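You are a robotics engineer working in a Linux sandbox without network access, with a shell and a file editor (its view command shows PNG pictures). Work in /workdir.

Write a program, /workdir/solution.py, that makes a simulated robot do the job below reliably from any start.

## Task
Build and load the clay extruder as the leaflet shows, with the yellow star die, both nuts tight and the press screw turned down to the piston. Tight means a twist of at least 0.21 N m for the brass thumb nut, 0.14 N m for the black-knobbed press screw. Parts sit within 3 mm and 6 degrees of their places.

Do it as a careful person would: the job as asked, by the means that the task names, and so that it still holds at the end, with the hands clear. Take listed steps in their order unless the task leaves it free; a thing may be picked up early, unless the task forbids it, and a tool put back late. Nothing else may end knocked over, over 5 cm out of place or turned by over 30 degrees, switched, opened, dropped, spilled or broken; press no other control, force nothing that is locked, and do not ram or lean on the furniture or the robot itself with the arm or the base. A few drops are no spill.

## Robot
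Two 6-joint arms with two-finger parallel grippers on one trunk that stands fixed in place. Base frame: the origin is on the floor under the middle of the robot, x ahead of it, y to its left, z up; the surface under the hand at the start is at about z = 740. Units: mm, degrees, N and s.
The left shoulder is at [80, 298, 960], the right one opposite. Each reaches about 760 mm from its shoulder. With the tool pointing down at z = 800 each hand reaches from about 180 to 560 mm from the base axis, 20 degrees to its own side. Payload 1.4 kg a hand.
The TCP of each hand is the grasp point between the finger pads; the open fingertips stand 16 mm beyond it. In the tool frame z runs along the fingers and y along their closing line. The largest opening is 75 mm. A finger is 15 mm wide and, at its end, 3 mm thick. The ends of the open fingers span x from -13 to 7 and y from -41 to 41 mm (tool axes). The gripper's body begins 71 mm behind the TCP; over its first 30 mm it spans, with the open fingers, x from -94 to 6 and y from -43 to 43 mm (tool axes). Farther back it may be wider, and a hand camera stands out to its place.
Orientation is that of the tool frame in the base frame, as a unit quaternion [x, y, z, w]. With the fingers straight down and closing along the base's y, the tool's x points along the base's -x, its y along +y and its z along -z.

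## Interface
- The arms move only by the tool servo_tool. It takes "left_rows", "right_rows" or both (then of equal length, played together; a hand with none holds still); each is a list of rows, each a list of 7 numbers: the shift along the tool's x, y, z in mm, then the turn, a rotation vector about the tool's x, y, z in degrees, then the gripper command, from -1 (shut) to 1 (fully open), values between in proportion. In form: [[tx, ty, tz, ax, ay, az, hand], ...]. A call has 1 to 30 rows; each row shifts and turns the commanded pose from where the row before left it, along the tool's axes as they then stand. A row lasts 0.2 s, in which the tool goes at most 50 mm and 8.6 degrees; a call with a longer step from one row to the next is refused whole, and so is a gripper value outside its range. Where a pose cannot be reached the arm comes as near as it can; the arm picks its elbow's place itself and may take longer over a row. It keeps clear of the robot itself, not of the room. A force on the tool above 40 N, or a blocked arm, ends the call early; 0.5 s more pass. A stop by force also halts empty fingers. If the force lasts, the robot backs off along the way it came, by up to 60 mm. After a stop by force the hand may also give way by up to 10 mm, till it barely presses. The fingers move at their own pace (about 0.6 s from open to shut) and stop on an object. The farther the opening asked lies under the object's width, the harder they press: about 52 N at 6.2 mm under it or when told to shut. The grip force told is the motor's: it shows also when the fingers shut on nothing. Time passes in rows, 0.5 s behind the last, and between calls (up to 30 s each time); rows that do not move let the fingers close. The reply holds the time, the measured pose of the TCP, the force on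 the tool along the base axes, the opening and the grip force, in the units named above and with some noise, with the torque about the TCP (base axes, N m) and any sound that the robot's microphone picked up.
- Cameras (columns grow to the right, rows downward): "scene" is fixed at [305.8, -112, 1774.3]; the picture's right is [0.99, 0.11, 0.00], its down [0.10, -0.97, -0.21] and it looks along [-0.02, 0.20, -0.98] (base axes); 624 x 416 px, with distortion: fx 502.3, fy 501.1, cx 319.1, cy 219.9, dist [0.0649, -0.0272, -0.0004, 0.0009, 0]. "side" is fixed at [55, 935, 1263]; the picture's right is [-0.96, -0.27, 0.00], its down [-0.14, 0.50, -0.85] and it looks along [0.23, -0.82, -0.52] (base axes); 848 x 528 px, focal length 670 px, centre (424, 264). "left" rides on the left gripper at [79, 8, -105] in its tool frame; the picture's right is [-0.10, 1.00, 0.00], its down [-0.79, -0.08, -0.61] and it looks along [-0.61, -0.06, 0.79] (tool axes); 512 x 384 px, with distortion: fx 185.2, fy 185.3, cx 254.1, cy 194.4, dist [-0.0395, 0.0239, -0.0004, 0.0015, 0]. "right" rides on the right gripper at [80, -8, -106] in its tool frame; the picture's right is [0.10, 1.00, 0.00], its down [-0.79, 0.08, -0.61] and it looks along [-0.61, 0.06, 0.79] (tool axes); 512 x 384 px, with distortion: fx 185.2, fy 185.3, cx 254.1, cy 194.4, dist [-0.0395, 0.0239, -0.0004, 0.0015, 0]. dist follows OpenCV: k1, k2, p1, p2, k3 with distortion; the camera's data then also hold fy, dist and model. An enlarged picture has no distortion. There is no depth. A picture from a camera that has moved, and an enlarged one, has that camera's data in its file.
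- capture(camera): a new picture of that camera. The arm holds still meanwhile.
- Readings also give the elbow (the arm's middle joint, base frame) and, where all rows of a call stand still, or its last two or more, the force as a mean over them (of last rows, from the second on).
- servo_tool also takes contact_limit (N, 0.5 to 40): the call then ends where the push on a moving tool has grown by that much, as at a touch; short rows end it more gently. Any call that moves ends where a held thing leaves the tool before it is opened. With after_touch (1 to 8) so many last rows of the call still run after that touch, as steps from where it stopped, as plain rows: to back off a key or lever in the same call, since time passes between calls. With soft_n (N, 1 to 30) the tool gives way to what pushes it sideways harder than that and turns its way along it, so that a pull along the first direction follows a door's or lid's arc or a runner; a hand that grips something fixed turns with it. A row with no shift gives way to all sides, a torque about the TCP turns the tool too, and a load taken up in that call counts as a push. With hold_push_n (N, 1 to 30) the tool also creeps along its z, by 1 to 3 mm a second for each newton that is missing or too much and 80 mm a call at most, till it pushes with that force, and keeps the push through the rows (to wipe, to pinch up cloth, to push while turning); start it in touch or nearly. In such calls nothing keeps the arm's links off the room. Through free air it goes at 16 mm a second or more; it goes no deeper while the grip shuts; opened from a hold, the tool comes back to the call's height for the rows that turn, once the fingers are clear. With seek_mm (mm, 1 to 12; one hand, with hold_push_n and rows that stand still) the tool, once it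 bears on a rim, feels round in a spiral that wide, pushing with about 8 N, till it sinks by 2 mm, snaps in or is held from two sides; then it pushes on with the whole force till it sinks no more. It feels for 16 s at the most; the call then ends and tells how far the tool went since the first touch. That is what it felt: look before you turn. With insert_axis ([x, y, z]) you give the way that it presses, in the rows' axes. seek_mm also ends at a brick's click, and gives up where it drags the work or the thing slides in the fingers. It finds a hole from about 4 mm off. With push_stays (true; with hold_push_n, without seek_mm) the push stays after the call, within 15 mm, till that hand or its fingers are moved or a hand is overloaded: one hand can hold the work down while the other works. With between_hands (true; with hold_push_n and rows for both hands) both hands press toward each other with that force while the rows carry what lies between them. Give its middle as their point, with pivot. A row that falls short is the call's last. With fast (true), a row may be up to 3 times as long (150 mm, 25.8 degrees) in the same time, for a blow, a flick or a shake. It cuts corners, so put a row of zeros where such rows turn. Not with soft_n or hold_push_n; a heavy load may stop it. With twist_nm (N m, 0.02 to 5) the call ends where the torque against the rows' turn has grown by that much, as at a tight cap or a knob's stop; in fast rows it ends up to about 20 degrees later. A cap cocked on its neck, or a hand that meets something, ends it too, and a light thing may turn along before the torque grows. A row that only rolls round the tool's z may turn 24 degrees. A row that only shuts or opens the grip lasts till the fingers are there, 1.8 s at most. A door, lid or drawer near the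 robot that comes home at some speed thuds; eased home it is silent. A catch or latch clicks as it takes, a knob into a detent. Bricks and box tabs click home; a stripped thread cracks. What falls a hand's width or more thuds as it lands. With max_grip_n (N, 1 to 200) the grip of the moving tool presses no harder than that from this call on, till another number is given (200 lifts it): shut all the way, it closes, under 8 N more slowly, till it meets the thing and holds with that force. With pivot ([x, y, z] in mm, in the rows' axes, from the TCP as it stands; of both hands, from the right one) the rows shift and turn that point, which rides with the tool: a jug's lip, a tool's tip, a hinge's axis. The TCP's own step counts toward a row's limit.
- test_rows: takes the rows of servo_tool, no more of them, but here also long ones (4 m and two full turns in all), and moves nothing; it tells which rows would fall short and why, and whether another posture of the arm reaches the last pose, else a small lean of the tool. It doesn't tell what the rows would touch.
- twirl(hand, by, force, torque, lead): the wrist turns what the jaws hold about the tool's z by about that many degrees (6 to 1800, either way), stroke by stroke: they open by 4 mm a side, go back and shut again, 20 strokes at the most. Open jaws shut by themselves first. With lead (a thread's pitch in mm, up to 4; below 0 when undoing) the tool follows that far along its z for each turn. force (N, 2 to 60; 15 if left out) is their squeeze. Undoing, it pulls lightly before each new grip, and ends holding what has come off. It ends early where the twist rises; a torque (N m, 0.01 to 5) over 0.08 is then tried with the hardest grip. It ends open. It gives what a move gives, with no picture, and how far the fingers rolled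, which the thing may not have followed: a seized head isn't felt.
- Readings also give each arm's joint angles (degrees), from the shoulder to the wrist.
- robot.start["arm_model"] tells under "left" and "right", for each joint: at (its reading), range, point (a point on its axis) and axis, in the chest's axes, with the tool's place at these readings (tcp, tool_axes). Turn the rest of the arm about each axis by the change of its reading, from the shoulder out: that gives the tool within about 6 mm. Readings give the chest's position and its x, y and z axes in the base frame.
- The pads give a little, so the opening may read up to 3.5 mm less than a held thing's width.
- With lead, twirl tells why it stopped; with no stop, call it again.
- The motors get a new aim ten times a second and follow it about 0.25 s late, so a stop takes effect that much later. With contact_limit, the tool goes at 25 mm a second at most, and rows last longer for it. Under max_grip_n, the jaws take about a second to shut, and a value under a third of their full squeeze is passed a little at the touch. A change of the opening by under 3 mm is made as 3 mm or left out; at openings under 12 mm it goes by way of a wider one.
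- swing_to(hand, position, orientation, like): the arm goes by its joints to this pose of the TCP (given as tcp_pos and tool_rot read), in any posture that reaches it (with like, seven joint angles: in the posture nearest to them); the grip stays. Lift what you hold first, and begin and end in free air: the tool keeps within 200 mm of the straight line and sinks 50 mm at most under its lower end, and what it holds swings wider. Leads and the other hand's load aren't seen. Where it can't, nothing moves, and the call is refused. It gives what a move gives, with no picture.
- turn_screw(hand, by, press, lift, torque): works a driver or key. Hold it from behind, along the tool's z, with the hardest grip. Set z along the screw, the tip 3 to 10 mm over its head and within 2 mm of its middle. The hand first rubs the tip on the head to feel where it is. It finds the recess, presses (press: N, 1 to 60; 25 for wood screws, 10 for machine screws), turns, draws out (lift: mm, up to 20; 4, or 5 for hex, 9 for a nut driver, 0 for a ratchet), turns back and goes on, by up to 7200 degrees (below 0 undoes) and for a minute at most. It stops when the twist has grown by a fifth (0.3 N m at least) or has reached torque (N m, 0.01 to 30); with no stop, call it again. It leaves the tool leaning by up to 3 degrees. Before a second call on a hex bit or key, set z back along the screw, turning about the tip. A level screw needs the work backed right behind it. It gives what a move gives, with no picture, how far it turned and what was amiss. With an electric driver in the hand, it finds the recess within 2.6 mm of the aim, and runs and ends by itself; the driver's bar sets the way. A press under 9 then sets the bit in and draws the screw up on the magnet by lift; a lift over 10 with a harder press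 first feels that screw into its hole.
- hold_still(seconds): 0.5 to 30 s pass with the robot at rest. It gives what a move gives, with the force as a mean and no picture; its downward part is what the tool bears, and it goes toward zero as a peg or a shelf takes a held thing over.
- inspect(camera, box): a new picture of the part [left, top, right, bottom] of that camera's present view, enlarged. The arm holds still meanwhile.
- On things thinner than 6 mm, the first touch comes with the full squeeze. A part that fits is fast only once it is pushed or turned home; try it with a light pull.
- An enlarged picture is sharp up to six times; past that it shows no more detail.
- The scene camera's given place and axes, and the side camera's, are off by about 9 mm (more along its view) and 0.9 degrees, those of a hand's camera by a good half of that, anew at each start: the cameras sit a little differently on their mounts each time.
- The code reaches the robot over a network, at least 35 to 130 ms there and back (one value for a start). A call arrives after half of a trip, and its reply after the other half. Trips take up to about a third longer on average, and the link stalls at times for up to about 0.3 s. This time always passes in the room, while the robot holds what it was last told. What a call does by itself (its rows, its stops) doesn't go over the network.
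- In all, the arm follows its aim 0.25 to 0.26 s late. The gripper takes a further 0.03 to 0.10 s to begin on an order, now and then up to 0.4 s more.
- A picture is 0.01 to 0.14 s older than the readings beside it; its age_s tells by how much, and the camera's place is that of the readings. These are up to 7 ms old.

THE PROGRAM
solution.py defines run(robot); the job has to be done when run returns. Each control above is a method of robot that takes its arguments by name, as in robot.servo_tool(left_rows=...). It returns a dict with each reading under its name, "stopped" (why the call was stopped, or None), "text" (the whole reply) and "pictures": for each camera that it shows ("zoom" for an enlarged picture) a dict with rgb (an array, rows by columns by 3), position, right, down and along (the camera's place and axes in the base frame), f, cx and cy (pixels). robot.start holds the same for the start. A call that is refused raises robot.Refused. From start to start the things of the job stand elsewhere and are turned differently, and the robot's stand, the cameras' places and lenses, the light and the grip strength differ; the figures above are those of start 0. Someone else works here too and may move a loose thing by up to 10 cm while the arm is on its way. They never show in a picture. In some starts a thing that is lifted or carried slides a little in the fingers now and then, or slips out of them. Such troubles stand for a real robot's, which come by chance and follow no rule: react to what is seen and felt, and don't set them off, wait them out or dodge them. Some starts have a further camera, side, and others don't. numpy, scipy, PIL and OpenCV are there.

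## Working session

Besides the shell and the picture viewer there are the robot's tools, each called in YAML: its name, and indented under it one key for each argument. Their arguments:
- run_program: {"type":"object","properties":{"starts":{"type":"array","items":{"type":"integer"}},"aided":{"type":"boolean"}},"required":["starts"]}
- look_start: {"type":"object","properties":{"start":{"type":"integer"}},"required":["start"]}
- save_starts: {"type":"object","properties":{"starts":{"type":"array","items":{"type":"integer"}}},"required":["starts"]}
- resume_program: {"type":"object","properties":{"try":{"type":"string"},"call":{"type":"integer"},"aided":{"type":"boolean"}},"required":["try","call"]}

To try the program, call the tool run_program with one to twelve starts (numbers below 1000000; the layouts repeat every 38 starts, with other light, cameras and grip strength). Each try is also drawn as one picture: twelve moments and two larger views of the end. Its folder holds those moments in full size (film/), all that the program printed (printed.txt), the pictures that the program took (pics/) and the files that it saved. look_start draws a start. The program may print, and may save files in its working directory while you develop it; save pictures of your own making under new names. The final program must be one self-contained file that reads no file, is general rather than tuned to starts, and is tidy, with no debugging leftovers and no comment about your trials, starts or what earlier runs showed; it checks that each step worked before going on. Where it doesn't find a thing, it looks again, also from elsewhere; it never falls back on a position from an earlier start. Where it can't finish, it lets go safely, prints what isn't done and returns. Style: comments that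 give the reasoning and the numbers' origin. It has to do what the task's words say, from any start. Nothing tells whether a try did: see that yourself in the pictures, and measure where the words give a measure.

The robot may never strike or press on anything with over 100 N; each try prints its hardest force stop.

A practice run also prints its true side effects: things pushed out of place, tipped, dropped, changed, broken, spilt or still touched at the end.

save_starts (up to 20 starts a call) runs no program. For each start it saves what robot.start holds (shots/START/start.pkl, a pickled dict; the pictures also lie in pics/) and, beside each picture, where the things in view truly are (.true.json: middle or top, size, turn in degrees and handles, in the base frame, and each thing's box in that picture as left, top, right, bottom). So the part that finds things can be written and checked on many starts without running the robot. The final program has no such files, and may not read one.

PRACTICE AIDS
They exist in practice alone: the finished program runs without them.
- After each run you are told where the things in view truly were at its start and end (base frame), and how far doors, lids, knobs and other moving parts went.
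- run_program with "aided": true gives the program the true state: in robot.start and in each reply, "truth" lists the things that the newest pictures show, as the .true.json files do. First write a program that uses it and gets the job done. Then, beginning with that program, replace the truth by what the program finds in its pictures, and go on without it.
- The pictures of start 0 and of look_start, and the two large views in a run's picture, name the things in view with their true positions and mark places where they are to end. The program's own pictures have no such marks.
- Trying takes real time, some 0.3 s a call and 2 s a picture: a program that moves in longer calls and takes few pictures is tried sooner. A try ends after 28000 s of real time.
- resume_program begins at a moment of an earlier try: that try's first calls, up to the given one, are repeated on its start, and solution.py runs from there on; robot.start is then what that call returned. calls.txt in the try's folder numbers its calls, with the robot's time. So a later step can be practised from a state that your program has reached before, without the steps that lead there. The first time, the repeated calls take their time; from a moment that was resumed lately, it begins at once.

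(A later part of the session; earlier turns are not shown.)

```bash
cd /workdir && cat src/60_plan.py src/70_scene.py src/45_hand.py
```

```text
# ------------------------------------------------------------------- planning

HOVER = 45      # the hand waits this far above a grip, which leaves the fingertips above any part
SHALLOW = 4.5   # a seat less deep than this is within the error of the hand's height
RIM = 4.5       # so far beside its seat, a part is sure to land on the rim
STROKE = 120    # one turn of the hand; it is a multiple of the knob's 60 degrees and keeps off the joints' ends


def gap(arm, q, things, width=None, held=None, enough=30):
    """The room round the arm, and the thing in its hand (tool's frame), at these readings."""
    frames = arm.model.shoulder @ links(q + arm.model.zero)
    balls = arm_balls(frames, arm.width if width is None else width)
    if held:
        skin = apply(frames[6] @ held.place, held.shape.skin)
        balls = np.vstack([balls, np.c_[skin, np.zeros(len(skin))]])
    return clearance(balls, things, enough)


class Site:
    """All ways in which one arm can hold a part at a place and lift it straight up by rise.

    Costs start as those of the posture alone; the slow test for room is added
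    only for the grips that come into question.
    """

    def __init__(self, arm, kind, place, rise, things, play=7, slant=60, steepest=61, turns=0):
        """The fingers are open by play beyond the part's width. A tilt of the tool by slant costs 1; beyond
        61 degrees the hand's back strikes the table. The hand must also be free for so many turns of 15 degrees."""
        self.arm, self.kind, self.rise, self.things = arm, kind, rise, things
        self.widths, self.turns = kind.widths + play, np.arange(turns + 1)
        self.tools = kind.alike(place)[None] @ kind.grips[:, None]
        self.low, high = (arm.rough_joints(shift(z=z) @ self.tools) for z in (0, rise))
        self.costs = np.mean([np.roll(arm.strain(self.low) + arm.strain(high), k, 1) for k in self.turns], 0) / 2
        tilts = np.degrees(np.arccos(np.clip(-self.tools[..., 2, 2], -1, 1)))
        self.costs += np.where(tilts < steepest, (tilts / slant) ** 2, np.inf)
        # A load makes a stretched arm trail by over 30 mm, at which the robot takes itself for blocked.
        self.costs += (kind.weight * (norm((place - arm.model.shoulder)[:2, 3]) / 1000) ** 2 / 1.1) ** 6
        for tool in arm.failures:       # a pose like one that has failed is tried only if the others are worse
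            change = (self.tools - tool)[..., :3, :]
            self.costs += 4 * ((norm(norm(change[..., :3])) < .5) & (norm(change[..., 3]) < 25))
        self.tested = np.zeros(self.costs.shape, bool)

    def test(self, grip, k):
        low, width = self.low[grip, k], self.widths[grip]
        least = 10
        if gap(self.arm, low, [GROUND], width) < 1:
            least = 0
        for q in self.low[grip, k - self.turns[1:]]:
            least = min(least, gap(self.arm, q, self.things, width, enough=10))
        for share in np.linspace(0, 1, 2 + int(self.rise / 35)):
            if least > 1:
                q = self.arm.rough_joints(shift(z=share * self.rise) @ self.tools[grip, k])
                least = min(least, gap(self.arm, q, self.things, width, enough=10))
        self.costs[grip, k] += ((10 - least) / 4) ** 2 if least > 1 else np.inf
        self.tested[grip, k] = True


Leg = namedtuple("Leg", "cost arm grip start end")


def best_leg(start, end, limit=np.inf):
    """The cheapest grip that serves at both sites, or None if none costs less than the limit."""
    while start.arm is end.arm:
        totals = start.kind.grip_costs + start.costs.min(1) + end.costs.min(1)
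        grip = totals.argmin()
        if totals[grip] >= limit:
            return None
        ends = [(site, site.costs[grip].argmin()) for site in (start, end)]
        untested = [(site, k) for site, k in ends if not site.tested[grip, k]]
        if not untested:
            return Leg(totals[grip], start.arm, grip, *(site.tools[grip, k] for site, k in ends))
        untested[0][0].test(grip, untested[0][1])


def best_stroke(site, grips, steps):
    """The grip and first heading with which the arm most easily turns a part by steps of 15 degrees."""
    runs = (np.arange(24)[:, None] - np.arange(steps + 1)) % 24
    while True:
        totals = site.kind.grip_costs[grips, None] + 2 * site.costs[grips][:, runs].mean(-1)
        row, first = np.unravel_index(totals.argmin(), totals.shape)
        if totals[row, first] == np.inf:
            return None
        untested = [k for k in runs[first] if not site.tested[grips[row], k]]
        if not untested:
            return totals[row, first], grips[row], 15 * first
        site.test(grips[row], untested[0])


class Poke:
    """Stands in for a kind of part at a site where the shut fingertips only push, slanted to any side."""

    grips = np.array([Ry(tilt) @ Rz(roll) @ DOWN @ shift(z=-FINGER_Z[-1])
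                      for tilt in range(0, 61, 15) for roll in range(0, 360, 30)])
    widths, weight = np.zeros(len(grips)), 0
    alike = staticmethod(lambda place: place @ NUT.turns)


class Held:
    """Stands in for a kind of part whose only grip is the one that it is in."""

    def __init__(self, part, width):
        self.grips, self.widths = inv(part.place)[None], np.array([width])
        self.weight, self.alike = part.kind.weight, part.kind.alike


def best_attitude(sites):
    """The cost and the tool poses of the easiest attitude that serves at all the sites, or None."""
    while True:
        totals = sum(site.costs for site in sites) / len(sites)
        at = np.unravel_index(totals.argmin(), totals.shape)
        if totals[at] == np.inf:
            return None
        untested = [site for site in sites if not site.tested[at]]
        if not untested:
            return totals[at], [site.tools[at] for site in sites]
        untested[0].test(*at)


def free_path(arm, goal, things, held=None, margin=20):
    """Waypoints to the goal that keep the margin, or near the ends what room the ends have."""
    ends = np.array([arm.q, goal])
    gaps = np.array([gap(arm, q, things, held=held) for q in ends])

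    def clear(a, b):
        line = np.linspace(a, b, int(abs(b - a).max() / 1.5) + 2)
        for q in line[np.random.default_rng(0).permutation(len(line))]:
            needed = min(margin, (gaps - 2 + .7 * abs(q - ends).max(1)).min())
            if gap(arm, q, things, held=held, enough=margin) < needed:
                return False
        return True

    if clear(*ends):
        return [goal]
    # Leaning the upper arm back and raising the forearm takes the hand up and in.
    lifts = [size * np.array(way) for size in (0, 4, 8, 13, 20, 30, 45)
             for way in ((0, -1, 0, 1, 0, 0), (0, -1, 1, 0, 0, 0), (0, -.3, -.7, 1, 0, 0), (0, -1, 0, 0, 0, 0))][3:]
    lifts += list(np.random.default_rng(0).normal(size=(24, 6)) * (6, 15, 15, 15, 10, 10))
    vias = [[q + lift for lift in lifts if room(q + lift) > 1 and clear(q, q + lift)] for q in ends]
    pairs = [(a, b) for a in vias[0] for b in vias[1]]
    for a, b in sorted(pairs, key=lambda pair: norm(pair - ends).sum()):
        if clear(a, b):
            return [a, b, goal]
    raise Setback("no free way was found")


# ------------------------------------------------------------ the scene camera

FIXED_CAMERA = spread(9, .9)    # how far it is from its given place, by the task's figures


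def top_view(view, camera, height, low, high, step):
    """The picture redrawn on a level plane; rows run along x and columns along y."""
    x, y = np.meshgrid(np.arange(low[0], high[0], step), np.arange(low[1], high[1], step), indexing="ij")
    pixels = view.project(apply(inv(camera), np.stack([x, y, 0 * x + height], -1)))
    return view.sample(view.rgb, pixels), view.shows(pixels)


def board_fits(robot, name):
    """Ways to fit the bench to a fixed camera's picture: each a score and the stand's pose in the base frame."""
    view = zoom(robot, name)
    given = camera_place(robot.start["pictures"][name])
    height = 740 - TABLE    # the task gives the table's height
    image, shown = top_view(view, given, height, (100, -700), (900, 700), 4)
    hue, saturation, _ = cv2.split(cv2.cvtColor(image, cv2.COLOR_RGB2HSV))
    for least in (45, 25, 80):      # how strongly the wood is coloured depends on the light
        wood = ((hue > 6) & (hue < 23) & (saturation > least) & shown).astype(np.uint8)
        wood = cv2.morphologyEx(wood, cv2.MORPH_OPEN, np.ones((7, 7)))
        outlines = cv2.findContours(wood, cv2.RETR_EXTERNAL, cv2.CHAIN_APPROX_SIMPLE)[0]
        for outline in sorted(outlines, key=cv2.contourArea)[-1:]:
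            corners = cv2.boxPoints(cv2.minAreaRect(outline))[:, ::-1] * 4 + (100, -700)
            across, along = sorted((corners[1] - corners[0], corners[2] - corners[1]), key=norm)
            middle = shift(*corners.mean(0), height) @ Rz(np.degrees(np.arctan2(*across[::-1])))
            unseen = BOARD.high[1] - norm(along) / 2    # either end may lie outside the picture
            for y, flip in product((0, unseen, -unseen) if abs(unseen) > 8 else (0,), (0, 180)):
                stand = middle @ shift(y=y) @ Rz(flip) @ shift(-BOARD.middle[0])
                sight = Sight([view], inv(stand) @ given, FIXED_CAMERA, [])
                found = sight.find(BENCH, np.eye(4), spread(8, 12, 5, .1, .1, 1), wide=True)
                stand = stand @ found.pose
                # The whole bench has some 440 edge points; a few fit anywhere.
                yield found.score * min(found.count / 300, 1), shift(*stand[:2, 3], height) @ Rz(heading(stand))


def find_bench(robot):
    """The scene camera's pose and the robot's base frame, both in the stand's frame.

    A true fit scores about 0.7; with the board end for end, up to 0.6.
    """
    fits = []
    for name in ("scene", "side", "scene"):
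        if name in robot.start["pictures"] and not any(score > .62 for score, _ in fits):
            fits += board_fits(robot, name)
    for stand in best(fits, 1):
        camera = inv(stand) @ camera_place(robot.start["pictures"]["scene"])
        found = Sight([zoom(robot, "scene")], camera, 2 * FIXED_CAMERA, []).find_camera(wide=True)
        say('SCENE', found.score, [round(float(score), 2) for score, _ in fits])
        if found.score > .35:
            return found.pose, inv(stand)
    raise Setback("the stand is not in view")


def within(colours, ranges):
    return np.any([((colours > low) & (colours < high)).all(-1) for low, high in ranges], 0)


class Survey:
    """The bench as the scene camera shows it in enlarged tiles, joined into one top view."""

    LOW, HIGH, STEP, LEVEL = np.array([-225, -555]), np.array([320, 555]), 1.5, 8
    WOOD = (.19, -.27, 0)       # the board's colour in white light

    def __init__(self, views, camera, stand):
        self.views, self.camera, self.stand = views, camera, stand
        drawn = [top_view(v, camera, self.LEVEL, self.LOW, self.HIGH, self.STEP) for v in views]
        whole, self.shown = drawn[0]
        self.image, glare = whole.astype(np.float32), whole.max(2) > 250
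        for tile, shown in drawn[1:]:       # each tile has its own exposure
            if shown.any():
                self.image[shown] = tile[shown] * np.median((whole[shown, 1] + 1.) / (tile[shown, 1] + 1.))
                glare[shown] = tile[shown].max(1) > 250
        cells = np.indices(self.shown.shape).transpose(1, 2, 0)
        self.points = np.dstack([self.LOW + self.STEP * cells, np.full(self.shown.shape, self.LEVEL)])
        self.board = ((self.points > BOARD.low) & (self.points < BOARD.high))[..., :2].all(-1)
        # A colour is the logarithms of red over green, of blue over green and of the brightness.
        logs = np.log(self.image + 8)
        colours = np.dstack([logs[..., ::2] - logs[..., 1:2], logs.max(2)])
        self.colours = colours - np.median(colours[self.board & self.shown], 0) + self.WOOD
        self.colours[glare, 2] = 1
        self.spots = self.find_rings() + self.find_darkest()

    def mask(self, colour):
        return within(self.colours, colour) & self.shown

    def blobs(self, mask, least):
        """The outlines of those patches of the mask that are at least so long."""
        mask = cv2.morphologyEx(mask.astype(np.uint8), cv2.MORPH_OPEN, np.ones((3, 3)))
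        outlines = cv2.findContours(mask, cv2.RETR_EXTERNAL, cv2.CHAIN_APPROX_NONE)[0]
        return [self.points[o[:, 0, 1], o[:, 0, 0]] for o in sorted(outlines, key=cv2.contourArea, reverse=True)
                if min(cv2.minAreaRect(o)[1]) * self.STEP > 20 and max(cv2.minAreaRect(o)[1]) * self.STEP > least]

    def find_rings(self):
        """Places that are ringed by an outline of a part's size."""
        tone = np.sqrt(cv2.GaussianBlur(self.image, (0, 0), .7) + 10)
        gx, gy = (cv2.Sobel(tone, cv2.CV_32F, *d) / 4 for d in ((1, 0), (0, 1)))
        share = self.shown / ((gx * gx + gy * gy).sum(2) + .6)
        even, odd = (gx * gx - gy * gy).sum(2) * share, 2 * (gx * gy).sum(2) * share
        v, u = np.mgrid[-26:27, -26:27]
        angle, ringed = 2 * np.arctan2(v, u), 0
        for radius in (8, 14, 19, 25):
            ring = np.exp(-.5 * ((np.hypot(u, v) * self.STEP - radius) / 3) ** 2)
            ring /= ring.sum()
            ringed = np.maximum(ringed, cv2.filter2D(even, -1, ring * np.cos(angle))
                                + cv2.filter2D(odd, -1, ring * np.sin(angle)))
        peaks = (ringed == cv2.dilate(ringed, np.ones((15, 15)))) & (ringed > .24) & self.shown
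        return list(self.points[peaks])

    def find_darkest(self):
        """The middles of the darkest patches that are as wide as the knob's edge."""
        dark = np.where(self.mask(DULL), -self.colours[..., 2], 0).astype(np.float32)
        dark = cv2.GaussianBlur(cv2.morphologyEx(dark, cv2.MORPH_OPEN, np.ones((6, 6))), (0, 0), 4)
        dark -= .5 * cv2.GaussianBlur(dark, (0, 0), 16)
        peaks = (dark == cv2.dilate(dark, np.ones((21, 21)))) & (dark > .2) & self.mask(BLACK)
        return list(self.points[peaks][np.argsort(-dark[peaks])[:8]])

    def along_sight(self, points, height):
        eye = self.camera[:3, 3]
        return eye + (points - eye) * (eye[2] - height) / (eye[2] - points[..., 2:])

    def claim(self, thing, lowest=TABLE, margin=1):
        """Drops the spots that a known thing accounts for."""
        heights = np.arange(lowest, apply(thing.place, thing.shape.corners)[:, 2].max() + 3, 3)[:, None]
        self.spots = [s for s in self.spots if thing.distance(self.along_sight(s, heights)).min() > margin]

    def share(self, colour, points):
        """How many of the points show that colour."""
        cells = np.round((self.along_sight(points, self.LEVEL)[:, :2] - self.LOW) / self.STEP).astype(int)
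        return within(self.colours[tuple(np.clip(cells, 0, np.array(self.shown.shape) - 1).T)], colour).mean()

    def sight(self, spot, hiders=()):
        seen = apply(inv(self.camera), spot)
        view = min(self.views[1:], key=lambda v: (abs(v.project(seen) - v.size / 2) - v.size / 2).max() / v.f)
        return Sight([view], self.camera, spread(.1, .02), hiders)

    def find_part(self, kind, colour, spots, lies, hiders, others):
        """The likeliest fit of a part that lies in one of these ways, or None."""
        fits = []
        for spot in spots:
            if self.share(colour, spot + kind.disc) > .2:
                found = locate(self.sight(spot, hiders), kind, spot, lies, self.stand)
                inside = apply(found.pose, kind.inside)
                if self.share(colour, inside) > .4 and all((t.distance(inside) < 0).mean() < .1 for t in others):
                    fits.append(found)
        return max(fits, key=evidence, default=None)

    def find_parts(self, kinds, hiders):
        """Most parts stand upright and are found at once. The rest are sought at spots that seemed
        accounted for, then in any colour since glare may bleach them, and last in any position."""
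        parts, left, all_spots = [], sorted(kinds, key=lambda kind: -kind.shape.reach), self.spots
        for way, enough in (("upright", .55), ("any spot", .6), ("any colour", .6), ("any position", .33)):
            for kind in [k for k in left if k is not SCREW or way == "any position"]:
                found = self.find_part(kind, ANY if way == "any colour" else kind.colour,
                                       all_spots if way == "any spot" else self.spots,
                                       [T for T in kind.lies if lean(T) < 1 or way == "any position"],
                                       hiders, hiders + parts)
                if found and found.score > enough:
                    parts.append(Part(kind, found.pose))
                    self.claim(parts[-1])
                    left.remove(kind)
        return parts

    def find_pale_dies(self, hiders):
        """Dies that are left over when the parts have been found; glare has hidden their colour."""
        dies = []
        while (found := self.find_part(DIE, ANY, self.spots, [np.eye(4)], hiders, hiders + dies)) and found.score > .6:
            dies.append(Thing(DIE.shape, found.pose))
        return dies

    def find_clutter(self):
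        """The leaflet, the dies of other colours, and a box round each heap of cloth."""
        clutter = []
        for points in self.blobs(self.mask([((-9, -9, -9), (9, -.16, 9))]) & ~self.board, 80):
            half, middle = np.ptp(points, axis=0)[:2] / 2, (points.min(0) + points.max(0))[:2] / 2
            clutter.append(Thing(Shape(Box(*half + 8, TABLE, 120)).rectangle(*half / 2, 0), shift(*middle)))
        for points in self.blobs(self.mask([((-9, -9, -.5), (-.17, 0, 9)), ((-9, .09, -.5), (-.07, 9, 9))]), 35):
            clutter.append(Thing(DIE.shape, shift(*points.mean(0)[:2])))
        for points in self.blobs(self.mask([((-.2, -.2, -.1), (.2, .2, 9))]) & ~self.board, 250)[:1]:
            foot = points[points[:, 0] < points[:, 0].min() + 80]
            guess = shift(foot[:, 0].min() + 20, foot[:, 1].min() / 2 + foot[:, 1].max() / 2, TABLE) @ LEAFLET_LEAN
            sight = Sight(self.views[:1], self.camera, spread(.1, .02), [])
            cov = carried(spread(15, 20, .5, .1, .5, 6), inv(LEAFLET_LEAN))
            clutter.append(Thing(LEAFLET, sight.find(LEAFLET, guess, cov, wide=True).pose))
        return clutter


# ------------------------------------------------------------ the hand's bulk

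# A finger is a wedge, measured in pictures (tool axes): at each z, its back edge's x and its thickness.
FINGER_Z = (-67, -60, -52, -48, -38, -20, 1, 15.7)
FINGER_BACK = (-97, -97, -97, -80, -60, -40, -20, -6.5)
FINGER_THICK = (25, 25, 22, 21, 17.5, 11, 7, 3)
FINGER_FRONT = 6.3


@lru_cache
def finger_shape(width):
    """Both fingers as stacks of boxes, a little too large, for what they hide."""
    boxes = []
    for z0, z1 in ((-60, -40), (-40, -20), (-20, -2), (-2, 8), (8, 17.5)):
        back, thick = np.interp(z0, FINGER_Z, FINGER_BACK) - 1, np.interp(z0, FINGER_Z, FINGER_THICK) + 2
        front = FINGER_FRONT + 1.5
        boxes += [Box((front - back) / 2, thick / 2, z0, z1, (front + back) / 2, y * (width + thick - 2) / 2)
                  for y in (-1, 1)]
    return Shape(*boxes)


def ball_grid(xs, ys, zs, radius):
    points = np.array(np.meshgrid(xs, ys, zs)).reshape(3, -1).T
    return np.c_[points, np.full(len(points), radius)]


@lru_cache
def hand_balls(width):
    """The hand as balls (x, y, z, radius) in the tool's frame; the fingers' are mere points."""
    balls = []
    for z in np.linspace(FINGER_Z[0], FINGER_Z[-1], 21):
        back, thick = np.interp(z, FINGER_Z, FINGER_BACK), np.interp(z, FINGER_Z, FINGER_THICK)
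        xs = np.linspace(back, FINGER_FRONT, int((FINGER_FRONT - back) / 6) + 2)
        for side in (-1, 1):
            balls.append(ball_grid(xs, side * (width / 2 + thick), z, 0))
            balls.append(ball_grid(xs[[0, -1]], side * (width / 2 + thick * np.array([0, .33, .67])), z, 0))
            balls.append(ball_grid(xs[1:-1:2], side * width / 2, z, 0))
    balls += [ball_grid(np.linspace(-87, 1, 10), np.linspace(-35, 35, 8), (-68, -78), 8),   # body
              ball_grid(-44, 0, np.linspace(-95, -185, 7), 31),                             # motor
              ball_grid(-80, (-12, 12), (-90, -105), 14),                                   # its plug
              ball_grid(np.linspace(-10, 75, 10), (-4, 4), -121, 8),                        # stalk
              ball_grid(88, (-8, 8), -116, 28)]                                             # camera
    return np.vstack(balls)


def arm_balls(frames, width):
    """The hand, the wrist's motors and the forearm as balls, for the arm's true frames."""
    hand = hand_balls(round(width))
    wrist = [apply(frames[4], (68, 0, 0)), *np.linspace(frames[2, :3, 3], frames[3, :3, 3], 5),
             frames[4, :3, 3]]
    return np.vstack([np.c_[apply(frames[6], hand[:, :3]), hand[:, 3]], np.c_[wrist, np.full(7, 45)]])


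def clearance(balls, things, enough=30):
    """The least gap between the balls and the things, counted up to enough."""
    points, radii = balls[:, :3], balls[:, 3]
    least = enough
    for thing in things:
        corners = apply(thing.place, thing.shape.corners)
        outside = np.maximum(corners.min(0) - points, points - corners.max(0))
        near = np.maximum(np.maximum(outside[:, 0], outside[:, 1]), outside[:, 2]) - radii < least
        if near.any():
            least = min(least, (thing.distance(points[near]) - radii[near]).min())
    return least
```

```bash
cd /workdir && cat src/50_parts.py; cat dev/t_common.py dev/t_run.py dev/t_x.py dev/off.py
```

```text
# ------------------------------------------------------------------ the parts

class Kind:
    """A kind of part: its shape, which has its origin in the middle of its foot, and how to grip it.

    holds       for each width that the fingers may close on, along y: the heights that their tips
                may reach down to, which leave the part's lower end free for what it goes into
    ends        the width between its end faces, and how far from its axis the pads take those
    offsets     how far along x from its middle it may be gripped
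    alike       in how many turns about its axis it looks the same; two_ended, also end for end
    side        its lean when tipped over
    centre      the height of its centre of mass, if that isn't in the middle of its bulk
    spin        the doubt about its turn round its axis, where that shows in a picture
    squeeze     the grip (N) that carries it; turning_grip, the one that runs it down its thread
    tight       the reading of Arm.twist_on (N m) at which it counts as tight. That may be a third
                too high and scatters by 0.03, so it is set to over twice what the task asks
    """

    def __init__(self, name, shape, colour, weight, holds, ends=None, offsets=(0,), alike=24, two_ended=False,
                 side=90, centre=None, spin=.1, squeeze=200, pitch=0, turning_grip=0, tight=0):
        self.name, self.shape, self.colour, self.weight, self.squeeze = name, shape, colour, weight, squeeze
        self.width, self.round, self.two_ended = max(holds), alike == 24, two_ended
        self.turns, self.side, self.spin = np.array([Rz(360 / alike * k) for k in range(alike)]), Rx(side), spin
        self.pitch, self.turning_grip, self.tight = pitch, turning_grip, tight
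        self.head = shape.solids[0].middle      # the middle of its bulk
        self.centre = self.head if centre is None else np.array([0, 0, centre])     # of its mass
        pads = []
        for (width, tips), tilt, x in product(holds.items(), np.arange(-120, 121, 7.5), offsets):
            # A tilt lets a corner of the fingertips dip lower.
            corner = np.radians(min(abs(tilt), 45))
            dip = (FINGER_Z[-1] - PADS[2]) * np.cos(corner) + FINGER_FRONT * np.sin(corner)
            for rank, tip in enumerate(tips):
                at, cost = shift(x, 0, tip + dip) @ Ry(-tilt) @ DOWN, rank + abs(x) / (2 if self.round else 20)
                pads.append((at, width, cost))
                if not two_ended and abs(tilt) <= 60:       # for a part that lies upside down
                    below = self.flipped(np.eye(4)) @ at if width == self.width else at @ DOWN
                    pads.append((below, width, cost + 2))
        if ends:
            pads += [(shift(0, ends[1], self.head[2]) @ Rx(90) @ Rz(yaw), ends[0], 5) for yaw in (0, 180)]
        grips = []
        for at, width, cost in pads:
            tool, hand = at @ shift(z=-PADS[2]), hand_balls(round(width) + 6)
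            if ((shape.distance(apply(tool, hand[:, :3])) - hand[:, 3]).min() > 2.2
                    and shape.distance(apply(at, [(0, 0, 2)]))[0] < 1):
                grips.append((tool, width, cost))
        self.grips, self.widths, self.grip_costs = map(np.array, zip(*grips))

    @cached_property
    def lies(self):
        """Ways in which the part may lie, some 20 degrees apart."""
        yaws = [0] if self.round else range(0, 360 // len(self.turns), 20)
        flat = [np.eye(4)] if self.two_ended else [np.eye(4), Rx(180)]
        return ([Rz(yaw) @ T for T in flat for yaw in yaws]
                + [Rz(yaw) @ self.side for yaw in range(0, 180 if self.two_ended else 360, 22)])

    def lies_like(self, place):
        """The ways of lying that could be mistaken for this one from afar."""
        axes = pose(place[:3, :3])
        ways = [axes] if self.two_ended else [axes, axes @ Rx(180)]
        return ways + [T for T in self.lies if self.round and lean(T) % 180 < 1 and norm(T[2] - axes[2]) > .1]

    def rests(self, tipped):
        """The ways in which a part that now leans so far may be laid down on its way to being upright."""
        flat = [Rz(yaw) for yaw in range(0, 1 if self.round else 180, 45)]
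        rests = [] if self is SCREW else list(flat)
        if self.round and tipped > 45:
            rests += [Rz(yaw) @ self.side for yaw in range(0, 180 if self.two_ended else 360, 45)]
        if tipped > 135 and not self.two_ended:
            rests += [T @ Rx(180) for T in flat]
        if tipped > 135 and self in (HOLDER, YOKE):     # a bar is turned over by way of its end
            rests += [Rz(yaw) @ Ry(90) for yaw in range(0, 360, 45)]
        return rests

    @cached_property
    def inside(self):
        """Points all through the part's bulk."""
        bulk = self.shape.solids[0]
        points = np.random.default_rng(0).uniform(bulk.low, bulk.high, (300, 3))
        return points[np.all([bulk.distance(points) < -1, *(h.distance(points) > 1 for h in self.shape.holes)], 0)]

    @cached_property
    def disc(self):
        """Level offsets from the part's middle that stay on the part."""
        a = np.arange(24) * np.pi / 12
        return self.width * np.c_[np.cos(a), np.sin(a), 0 * a] * np.tile([.15, .3, .45], 8)[:, None]

    def flipped(self, place):
        """The place with the part's bulk turned end for end."""
        return place @ shift(z=2 * self.head[2]) @ Rx(180)

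    def alike(self, place):
        """All poses that come to the same as this one. Those of a tipped round part begin with its y level."""
        ends = [T for T in (place, self.flipped(place)) if lean(T) < 135] if self.two_ended else [place]
        if self.round and 8 < lean(place) < 172:
            ends = [T @ Rz(np.degrees(np.arctan2(-T[2, 1], -T[2, 0]))) for T in ends]
        return np.vstack([T @ self.turns for T in ends])


# A colour is a list of ranges of the three numbers in Survey.colours, measured in all kinds of
# light. Glare bleaches brass and clay, the piston's top is glossy, and steel mirrors anything.
ANY = [((-9, -9, -9), (9, 9, 9))]
PALE, DULL = [((-.15, -.15, -.22), (.17, .15, 9))], [((-.15, -.15, -9), (.17, .15, .1))]
BLACK = [((-.15, -.15, -9), (.25, .15, -.47))]
YELLOW, RED = [((-.12, -9, -.15), (.14, -.04, 9))], [((.12, -.18, -.5), (9, .15, 9))]
BRASS = [((-.1, -9, -9), (.45, -.45, 9)), ((-.1, -9, .17), (.15, .03, 9))]
TERRACOTTA = [((.28, -.55, -.7), (.8, -.12, 9)), ((.1, -.55, .14), (.8, -.12, 9))]

# Weights (N) follow from size and material, and pitches from the travel in a number of turns.
KNOB_THICK = 14.3
TILE = Kind("white tile", tile_shape(), PALE, 1, {50: (4.5,)}, alike=4, two_ended=True)
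HOLDER = Kind("die holder", holder_shape(), PALE, 2.3, {58: (2.2,)}, offsets=range(-48, 29, 4), alike=2)
DIE = Kind("yellow star die", puck_shape(23, 13, 1, 1), YELLOW, .4, {46: (6.2,)}, (13, 14), two_ended=True)
BARREL = Kind("barrel", barrel_shape(), ANY, 1.5, {55: (35, 44)}, (60, 22))
SLUG = Kind("clay slug", puck_shape(19, 40, 2.4, 2.7), TERRACOTTA, 1, {38: (24,)}, (40, 4), two_ended=True,
            squeeze=15)
PISTON = Kind("piston", puck_shape(19.3, 24, 1.3, 1.4), DULL, .4, {38.6: (13.5,)}, (24, 4), two_ended=True)
SPACER = Kind("spacer", spacer_shape(), ANY, .9, {15.6: (48, 57)}, offsets=(0, 3, -3), two_ended=True)
YOKE = Kind("yoke", yoke_shape(), RED, 4, {36: (2,)}, offsets=(0, -20, 20), alike=2)
NUT = Kind("thumb nut", nut_shape(), BRASS, .7, {29: (5, 2, -1, 7.5)}, (10, 15),
           pitch=1.25, turning_grip=30, tight=.48)
SCREW = Kind("press screw", screw_shape(), BLACK, .8, {44: (57, 54), 11: (32, 25)}, (KNOB_THICK, 19.2),
             side=74, centre=42, spin=18, pitch=1.75, turning_grip=16, tight=.36)

# The leaflet's steps. The heights follow from the parts' sizes: where a part's foot
# meets what it goes into or onto, where it is let go, and where it ends.
# Some go into a part that has play of its own, which is then measured, too.
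Step = namedtuple("Step", "kind spot entry release seat into", defaults=[None])
STEPS = (Step(TILE, shift(), 12, 10, 10),
         Step(HOLDER, Rz(90), ROD_TOP, 42, 42),
         Step(DIE, shift(), 54, 50, 50, HOLDER),
         Step(BARREL, shift(), 63, 54, 54, DIE),
         Step(SLUG, shift(), 114, 92.5, 63, BARREL),
         Step(PISTON, shift(), 114, 103, 103, BARREL),
         *(Step(SPACER, shift(y=y), ROD_TOP, 54, 54) for y in RODS),
         Step(YOKE, Rz(90), ROD_TOP, 128, 128),
         *(Step(NUT, shift(y=y), ROD_TOP, 145.3, 138) for y in RODS),
         Step(SCREW, shift(), 143, 137.6, 127, YOKE))
LAST_STEP = {step.kind: step for step in STEPS}


class Part(Thing):
    """A perched part lies on what is built; a rejected one has been seen there, but not in its seat."""

    rejected = False

    def __init__(self, kind, place, perched=False):
        super().__init__(kind.shape, place)
        self.kind, self.perched = kind, perched


def floor_under(points, stand):
    """The height of the table, the board or the stand's plate under each point."""
    floor = TABLE
    for box, at in ((BOARD, np.eye(4)), (STAND.solids[0], stand.place)):
        off = abs((points - apply(at, box.middle)) @ at[:3, :2]) - (box.high - box.low)[:2] / 2
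        inside = -np.maximum(off[..., 0], off[..., 1])
        # A step counts in full from 2.5 mm inside, since a part may lean against its side.
        floor = floor + (box.high[2] - box.low[2]) * np.clip(inside / 2.5, 0, 1)
    return floor


def settled(kind, place, stand, slack=.1):
    """The place after the part has tipped about its centre of mass till it can sink no further.
    It stays as it is while that centre lies less than the slack beyond its support."""
    centre = apply(place, kind.centre)
    axes = place[:3, :3]
    tips = np.array([(0, 0, 0, x, y, 0) for x in (0, -1, 1) for y in (0, -1, 1)])
    for size in (4, 1, .25):
        for _ in range(12):
            tried = twist(size * tips)[:, :3, :3] @ axes
            skin = (kind.shape.skin[::2] - kind.centre) @ tried.transpose(0, 2, 1) + centre
            lifts = (floor_under(skin, stand) - skin[..., 2]).max(1)
            least = (lifts + slack * np.radians(size * norm(tips))).argmin()
            axes = tried[least]
            if least == 0:
                break
    return pose(axes, centre - axes @ kind.centre + (0, 0, lifts[least]))


def uneven(kind, place, stand):
    """Whether a part that lies about there may reach across a step of the floor."""
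    skin = apply(place, kind.shape.skin[::5])
    return np.ptp(floor_under(skin + np.array([(4, 4, 0), (-4, -4, 0)])[:, None], stand)) > 1


def resting_doubt(kind, place, along, up, tilt, yaw):
    """The doubt about a part that lies on something, from sigmas in level axes through its bulk."""
    level = inv(place) @ shift(*apply(place, kind.head))
    cov = carried(spread(along, along, up, tilt, tilt, yaw), level) + spread(.05, .05)
    if kind.round:
        cov[5], cov[:, 5], cov[5, 5] = 0, 0, kind.spin ** 2
    return cov


def held_doubt(kind, place, slide=0, swing=0):
    """The doubt about a part at a place in the tool's frame, if it may have slid and swung between the pads."""
    pads = inv(place) @ shift(*PADS)
    cov = carried(spread(.4, 1, .4, .7, 1.5, .8) + spread(slide, 0, slide, 0, swing, 0), pads)
    # A round part may roll a little between the pads as they close, but it keeps its height.
    along = np.cross(pads[:3, 1], (0, 0, 1))
    cov[:3, :3] += np.outer(along, along) * (1.5 if kind.round else .5) ** 2
    return cov + spread(.01, .01, .01, .01, .01, kind.spin)


def find_swung(sight, kind, tool, place):
    """The likeliest place (tool's frame) of a part that has swung far about the line between the pads."""
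    hinge, cov = inv(place) @ shift(*PADS), held_doubt(kind, place, 3, 5)
    guesses = [inv(sight.camera) @ tool @ place @ hinge @ Ry(angle) @ inv(hinge) for angle in range(24, 337, 12)]
    likeliest = best([sight.search(kind.shape, guess, cov, tries=200) for guess in guesses], 2)
    return inv(tool) @ max((sight.find(kind.shape, sight.camera @ T, cov) for T in likeliest), key=evidence).pose


def evidence(found):
    """Chance alone puts a quarter of the edge points on a step. Few things lie upside down."""
    return (found.score - .25) * found.count * (.8 if lean(found.pose) > 135 else 1)


def grid(low, high, step):
    """Points on a level grid, at the height of low."""
    return np.array([(x, y, low[2]) for x, y in product(*(np.arange(low[i], high[i], step) for i in (0, 1)))])


def best(pairs, count):
    """From pairs of merit and item, so many items of the highest merit."""
    return [item for _, item in sorted(pairs, key=lambda pair: -pair[0])[:count]]


def locate(sight, kind, spot, lies, stand, on_top=True, tries=200, keep=3):
    """Fits a part that is seen toward the spot, lying in one of the given ways.

    The spot is the middle of the part's bulk or, if on_top and the part lies flat, of its top.
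    """
    shape, eye, to_camera = kind.shape, sight.camera[:3, 3], inv(sight.camera)

    def lay(place, point, through):
        """Slides the point along its line of sight till the part rests."""
        height = through[2]
        for _ in range(3):
            aim = eye + (through - eye) * (eye[2] - height) / (eye[2] - through[2])
            slack = 4.5 if lean(place) % 180 < 1 else .1
            place = settled(kind, shift(*aim - apply(place, point)) @ place, stand, slack)
            height = apply(place, point)[2]
        return place

    def doubt(place, along, yaw):
        tilt = 3 if lean(place) % 180 > 1 and uneven(kind, place, stand) else 1
        return resting_doubt(kind, place, along, tilt / 3, tilt, yaw)

    def search(place, slack):
        cov = doubt(place, slack, 9)
        if kind is SPACER and on_top and lean(place) > 45:     # a lying tube's spot may be either end
            cov[2, 2] += 25 ** 2
        merit, found = sight.search(shape, to_camera @ place, cov, tries=tries)
        return merit, sight.camera @ found

    tops = [(on_top and lean(T) % 180 < 1) * T[2, :3] * (shape.solids[0].high - kind.head)[2] for T in lies]
    places = best([search(lay(T, kind.head + top, spot), 4) for T, top in zip(lies, tops)], keep)
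    # Near a step, a few mm decide whether the part lies level or tips over it.
    tipped = []
    for place in places:
        head, known = apply(place, kind.head), [place]
        for offset in ((6, 6, 0), (-6, -6, 0), (6, -6, 0), (-6, 6, 0)) if uneven(kind, place, stand) else ():
            other = settled(kind, shift(*offset) @ place, stand)
            if all(norm(other[:3, 2] - T[:3, 2]) > .12 for T in known):
                known.append(other)
                tipped.append(search(other, 5))
    fits = []
    for place in places + best(tipped, keep):
        guess = lay(place, kind.head, apply(place, kind.head))
        guess = guess if norm(guess[:3, 2] - place[:3, 2]) < .2 else place
        fits.append(sight.find(shape, guess, doubt(guess, 2, 5), wide=not on_top))
    return max(fits, key=evidence)


class Relief:
    """The height of the highest known thing over each square of the bench. Nothing stays on a rod's tip."""

    LOW, STEP = np.array([-300, -600]), 2

    def __init__(self, things):
        cells = np.indices((330, 600)).reshape(2, -1).T
        sky = np.c_[self.LOW + self.STEP * cells, np.full(len(cells), 500)]
        heights = np.full(len(cells), TABLE, np.float32)
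        for thing in (GROUND, *things):
            near = np.flatnonzero(norm((sky - thing.middle)[:, :2]) < thing.shape.reach)
            start, way = apply(inv(thing.place), sky[near]), 1e-9 - thing.place[2:3, :3]
            for solid in thing.shape.solids:
                a, b = solid.span(start, way)
                for hole in thing.shape.holes:
                    c, d = hole.span(start, way)
                    a = np.where((c < a + .1) & (d > a), d, a)
                hit = (a < b - .1) & (solid.high[0] - solid.low[0] > 9)
                heights[near[hit]] = np.maximum(heights[near[hit]], 500 - a[hit])
        self.heights = cv2.erode(heights.reshape(330, 600), np.ones((3, 3)))    # a part may lean against a side

    def under(self, points):
        cells = np.clip(np.round((points[..., :2] - self.LOW) / self.STEP).astype(int), 0, (329, 599))
        return self.heights[cells[..., 0], cells[..., 1]]

    def drop(self, kind, axes, spots):
        """The poses of a part that is lowered over each spot, without turning, till it touches."""
        skin = (kind.shape.skin[::len(kind.shape.skin) // 70] - kind.head) @ axes.T
        places = np.tile(pose(axes, -axes @ kind.head), (len(spots), 1, 1))
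        places[:, :2, 3] += spots[:, :2]
        places[:, 2, 3] += (self.under(spots[:, None] + skin) - skin[:, 2]).max(1)
        return places

    def bears(self, kind, place):
        """Whether the part would stay so, since no tip of 10 degrees lets it sink by much."""
        tips = [Rz(yaw) @ Rx(10) @ Rz(-yaw) @ place for yaw in range(0, 360, 45)]
        spot = apply(place, [kind.head])
        heights = [apply(self.drop(kind, T[:3, :3], spot)[0], kind.centre)[2] for T in (place, *tips)]
        return min(heights) > heights[0] - 1.5


def rummage(sights, kind, spots, relief):
    """Fits a part that may lie over any of the spots, at any slant and on top of anything; best fit first.

    In one picture so free a search may take other things' edges for the part's. Pictures
    from several sides agree only on the part itself.
    """
    shape, random = kind.shape, np.random.default_rng(0)
    bare = [Sight(sight.views, sight.camera, sight.doubt, []) for sight in sights]
    spots = spots[np.argsort(norm(spots - spots.mean(0)))]

    def likeliest(sights, places, blur):
        merit = sum(sight.rate(shape, places, blur) for sight in sights)
        return merit.max(), places[merit.argmax()]

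    def rested(place):
        return relief.drop(kind, place[:3, :3], apply(place, [kind.head]))[0]

    def doubt(place, along, tilt):
        return resting_doubt(kind, place, along, .7, tilt, tilt)

    slanted = [twist((0, 0, 0, *random.normal(size=3) * 15)) @ T for T in kind.lies * (12 if kind.round else 40)]
    ways = [T[:3, :3] for T in kind.lies + slanted] + list(Rotation.random(200, 0).as_matrix())
    found = [likeliest(bare, relief.drop(kind, axes, spots), 2.5) for axes in ways]
    for count, along, tilt, blur in ((60, 2, 5, 2), (40, 1.5, 3.5, 1.3), (20, 1, 2, .8), (10, .5, 1, .5)):
        draws = np.vstack([np.zeros(6), random.normal(size=(400, 6))])
        found = [likeliest(sights, T @ twist(draws @ np.linalg.cholesky(doubt(T, along, tilt)).T), blur)
                 for T in (rested(T) if blur > 1 else T for T in best(found, count))]
    fits = []
    for place in best(found, 6):
        if len(sights) == 1:    # one picture tells the distance poorly
            place = sights[0].find(shape, rested(place), doubt(place, 2, 2), wide=True).pose
        seen = [sight.find(shape, place, doubt(place, 1, 2)) for sight in sights]
        count = sum(fit.count for fit in seen)
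        score = sum(fit.score * fit.count for fit in seen) / max(count, 1)
        # An unsteady pose is less likely, but the part may lean on a rod.
        fits.append(Fit(kind.flipped(place) if kind.two_ended and lean(place) > 90 else place, seen[0].cov,
                        score * (1 if relief.bears(kind, place) else .8), count / len(seen)))
    return sorted(fits, key=evidence, reverse=True)
# ======================================================= dev helpers
SEEN = set()
import re, pickle, time, os, sys, json, traceback
cv2.setNumThreads(1)
np.set_printoptions(precision=2, suppress=True, linewidth=200)
class Counted:
    def __init__(s, robot, n=0): s.r = robot; s.start = robot.start; s.n = n; s.t = 0; s.last = robot.start; s.Refused = robot.Refused; s.truth = robot.start.get('truth')
    def __getattr__(s, k):
        f = getattr(s.r, k)
        def g(**a):
            out = f(**a); s.n += 1; s.t = out.get('time_s', s.t); s.last = out; s.truth = out.get('truth', s.truth)
            if 'sound' in out['text'].lower() or 'hear' in out['text'].lower(): say('SOUND', [l for l in out['text'].split('\n') if 'sound' in l.lower() or 'hear' in l.lower()])
            for l in out['text'].split('\n'):
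                key = re.sub(r'[-\d., ]+', '', l)
                if key not in SEEN and s.n > 20 and ':' not in l[:22] or re.search('short|reach|limit|posture', l): say('   TEXT', l[:200])
                SEEN.add(key)
            return out
        return g
ROB = [None]; T0 = time.time()
LOG = open('log.txt', 'w') if os.path.basename(os.getcwd())[:1].isdigit() else sys.stdout
def say(*a):
    r = ROB[0]
    print(f'[{r.n} {r.t:.0f}s {time.time() - T0:.0f}r]' if r else '', *[round(float(x), 2) if isinstance(x, float) else x for x in a], file=LOG, flush=True)
NFIT = [0]
_find = Sight.find
def overlay(sight, shape, T, but, text, guess=None):
    ims = []
    for v in sight.views:
        im = v.rgb[..., ::-1].copy()
        for X, col in ((guess, (255, 0, 255)), (T, (0, 255, 0))):
            if X is None: continue
            C = inv(sight.camera) @ X
            for u in v.project(apply(C, sight.visible(shape, C, but)[::1 if X is T else 3, :3])):
                if abs(u).max() < 5000: cv2.circle(im, tuple(np.round(u * 8).astype(int)), 7, col, -1, cv2.LINE_AA, 3)
        ims.append(im)
    im = np.hstack(ims[-2:]); cv2.putText(im, text, (4, 18), 0, .6, (0, 255, 255), 2)
    return im
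SAVEFITS = [True]
def find_dbg(self, shape, guess, cov, but=None, wide=False):
    f = _find(self, shape, guess, cov, but, wide)
    if ROB[0] and SAVEFITS[0]:
        os.makedirs('fits', exist_ok=True); NFIT[0] += 1
        name = 'bench' if shape is BENCH else 'stand' if shape is STAND else next((k.name.split()[-1] for k in globals().values() if isinstance(k, Kind) and k.shape is shape), 'other')
        cv2.imwrite(f'fits/{ROB[0].n:04d}_{NFIT[0]}_{name}.jpg', overlay(self, shape, f.pose, but, f'{ROB[0].n} {name} {f.score:.2f} n{f.count}', guess))
        if name not in ('bench',): pickle.dump(dict(n=ROB[0].n, nv=len(self.views), camera=self.camera, doubt=self.doubt, guess=guess, cov=cov, hid=[(h.shape.solids and [(type(s).__name__, vars(s)) for s in h.shape.solids], h.place) for h in self.hiders if h is not but], fit=tuple(f), name=name, views=[(cv2.imencode('.png', v.rgb)[1], v.f, v.centre) for v in self.views[-1:]]), open(f'fits/{ROB[0].n:04d}_{NFIT[0]}_{name}.pkl', 'wb'))
    return f
Sight.find = find_dbg
_learn = Calibration.learn
def learn_dbg(self, q, trail, camera, information):
    if ROB[0]: say('  cam miss', untwist(inv(self.camera(q, trail)[0] @ inv(self.mount)) @ camera @ inv(self.mount)))
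    _learn(self, q, trail, camera, information)
Calibration.learn = learn_dbg
class Pk(pickle.Pickler):
    def persistent_id(s, o):
        if isinstance(o, Counted): return 'robot'
        if isinstance(o, (Kind, Shape, Thing)):
            for k, v in globals().items():
                if v is o: return k
                if isinstance(v, (Kind, Thing)) and v.shape is o: return k + '.shape'
        if isinstance(o, type) and globals().get(o.__name__) is o: return o.__name__
class Upk(pickle.Unpickler):
    def persistent_load(s, k): return ROB[0] if k == 'robot' else eval(k)
def checkpoint(job, tag):
    with open(f'ck_{ROB[0].n}.pkl', 'wb') as f: Pk(f).dump((job, ROB[0].n, ROB[0].start))
    say('CHECKPOINT', tag)
def restore(robot):
    """resume: dev/resume.txt names the checkpoint file"""
    ROB[0] = Counted(robot)
    if robot.start.get('time_s', 1) == 0: return None
    job, n, start = Upk(open(open('/workdir/dev/resume.txt').read().strip(), 'rb')).load()
    ROB[0].n = n; ROB[0].start = start
    return job

def dump(L):
    """saves the sights of a seek, with the truth, for offline tests"""
    job = L['self']; ss = [dict(views=[(cv2.imencode('.png', v.rgb)[1], v.f, v.centre) for v in s.views], camera=s.camera, doubt=s.doubt, hiders=s.hiders) for s in L['sights']]
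    with open(f'seek_{ROB[0].n}.pkl', 'wb') as f: Pk(f).dump((dict(job=job, sights=ss, spots=L['spots'], kind=L['kind'], fits=[tuple(f) for f in L['fits']], truth=ROB[0].truth), ROB[0].n, None))
    return ''
NAMES = {'tile': TILE, 'holder': HOLDER, 'star': DIE, 'barrel': BARREL, 'slug': SLUG, 'piston': PISTON, 'spacer': SPACER, 'yoke': YOKE, 'nut': NUT, 'screw': SCREW}
_Survey = Survey.__init__
def sv_init(self, views, camera, stand):
    if ROB[0]: pickle.dump(dict(views=[(cv2.imencode('.png', v.rgb)[1], v.f, v.centre) for v in views], camera=camera, stand=stand.place), open(f'sv_{ROB[0].n}.pkl', 'wb'))
    _Survey(self, views, camera, stand)
Survey.__init__ = sv_init
_locate = locate
def locate(sight, kind, spot, lies, stand, on_top=True, **k):
    if on_top:
        keep, SAVEFITS[0] = SAVEFITS[0], False
        try: return _locate(sight, kind, spot, lies, stand, on_top, **k)
        finally: SAVEFITS[0] = keep
    return _locate(sight, kind, spot, lies, stand, on_top, **k)
_carry = Job.carry_out
LAST = 12
def carry(self, number, step):
    if number <= getattr(self, 'done', 0): return True
    if number > LAST: return False
    ok = _carry(self, number, step)
    if ok: self.done = number; checkpoint(self, step.kind.name)
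    return ok
Job.carry_out = carry
_run = run
def run(robot):
    job = restore(robot); robot = ROB[0]
    if job is not None:
        Job.__new__ = lambda cls, *a: job; Job.__init__ = lambda s, r: None; Job.prepare = lambda s: None
    try: _run(robot)
    except Exception: say(traceback.format_exc()); print('CRASH')
    say('END')
LAST = 9
import sys;sys.path.insert(0,'/workdir/dev');sys.path.insert(0,'/workdir')
exec(open('/workdir/dev/ext.py').read());exec(open('/workdir/dev/t_common.py').read());NAMES = {'tile': TILE, 'holder': HOLDER, 'star': DIE, 'barrel': BARREL, 'slug': SLUG, 'piston': PISTON, 'spacer': SPACER, 'yoke': YOKE, 'nut': NUT, 'screw': SCREW}
from mont import mont
def load(f): return Upk(open(f,'rb')).load()[0]
```

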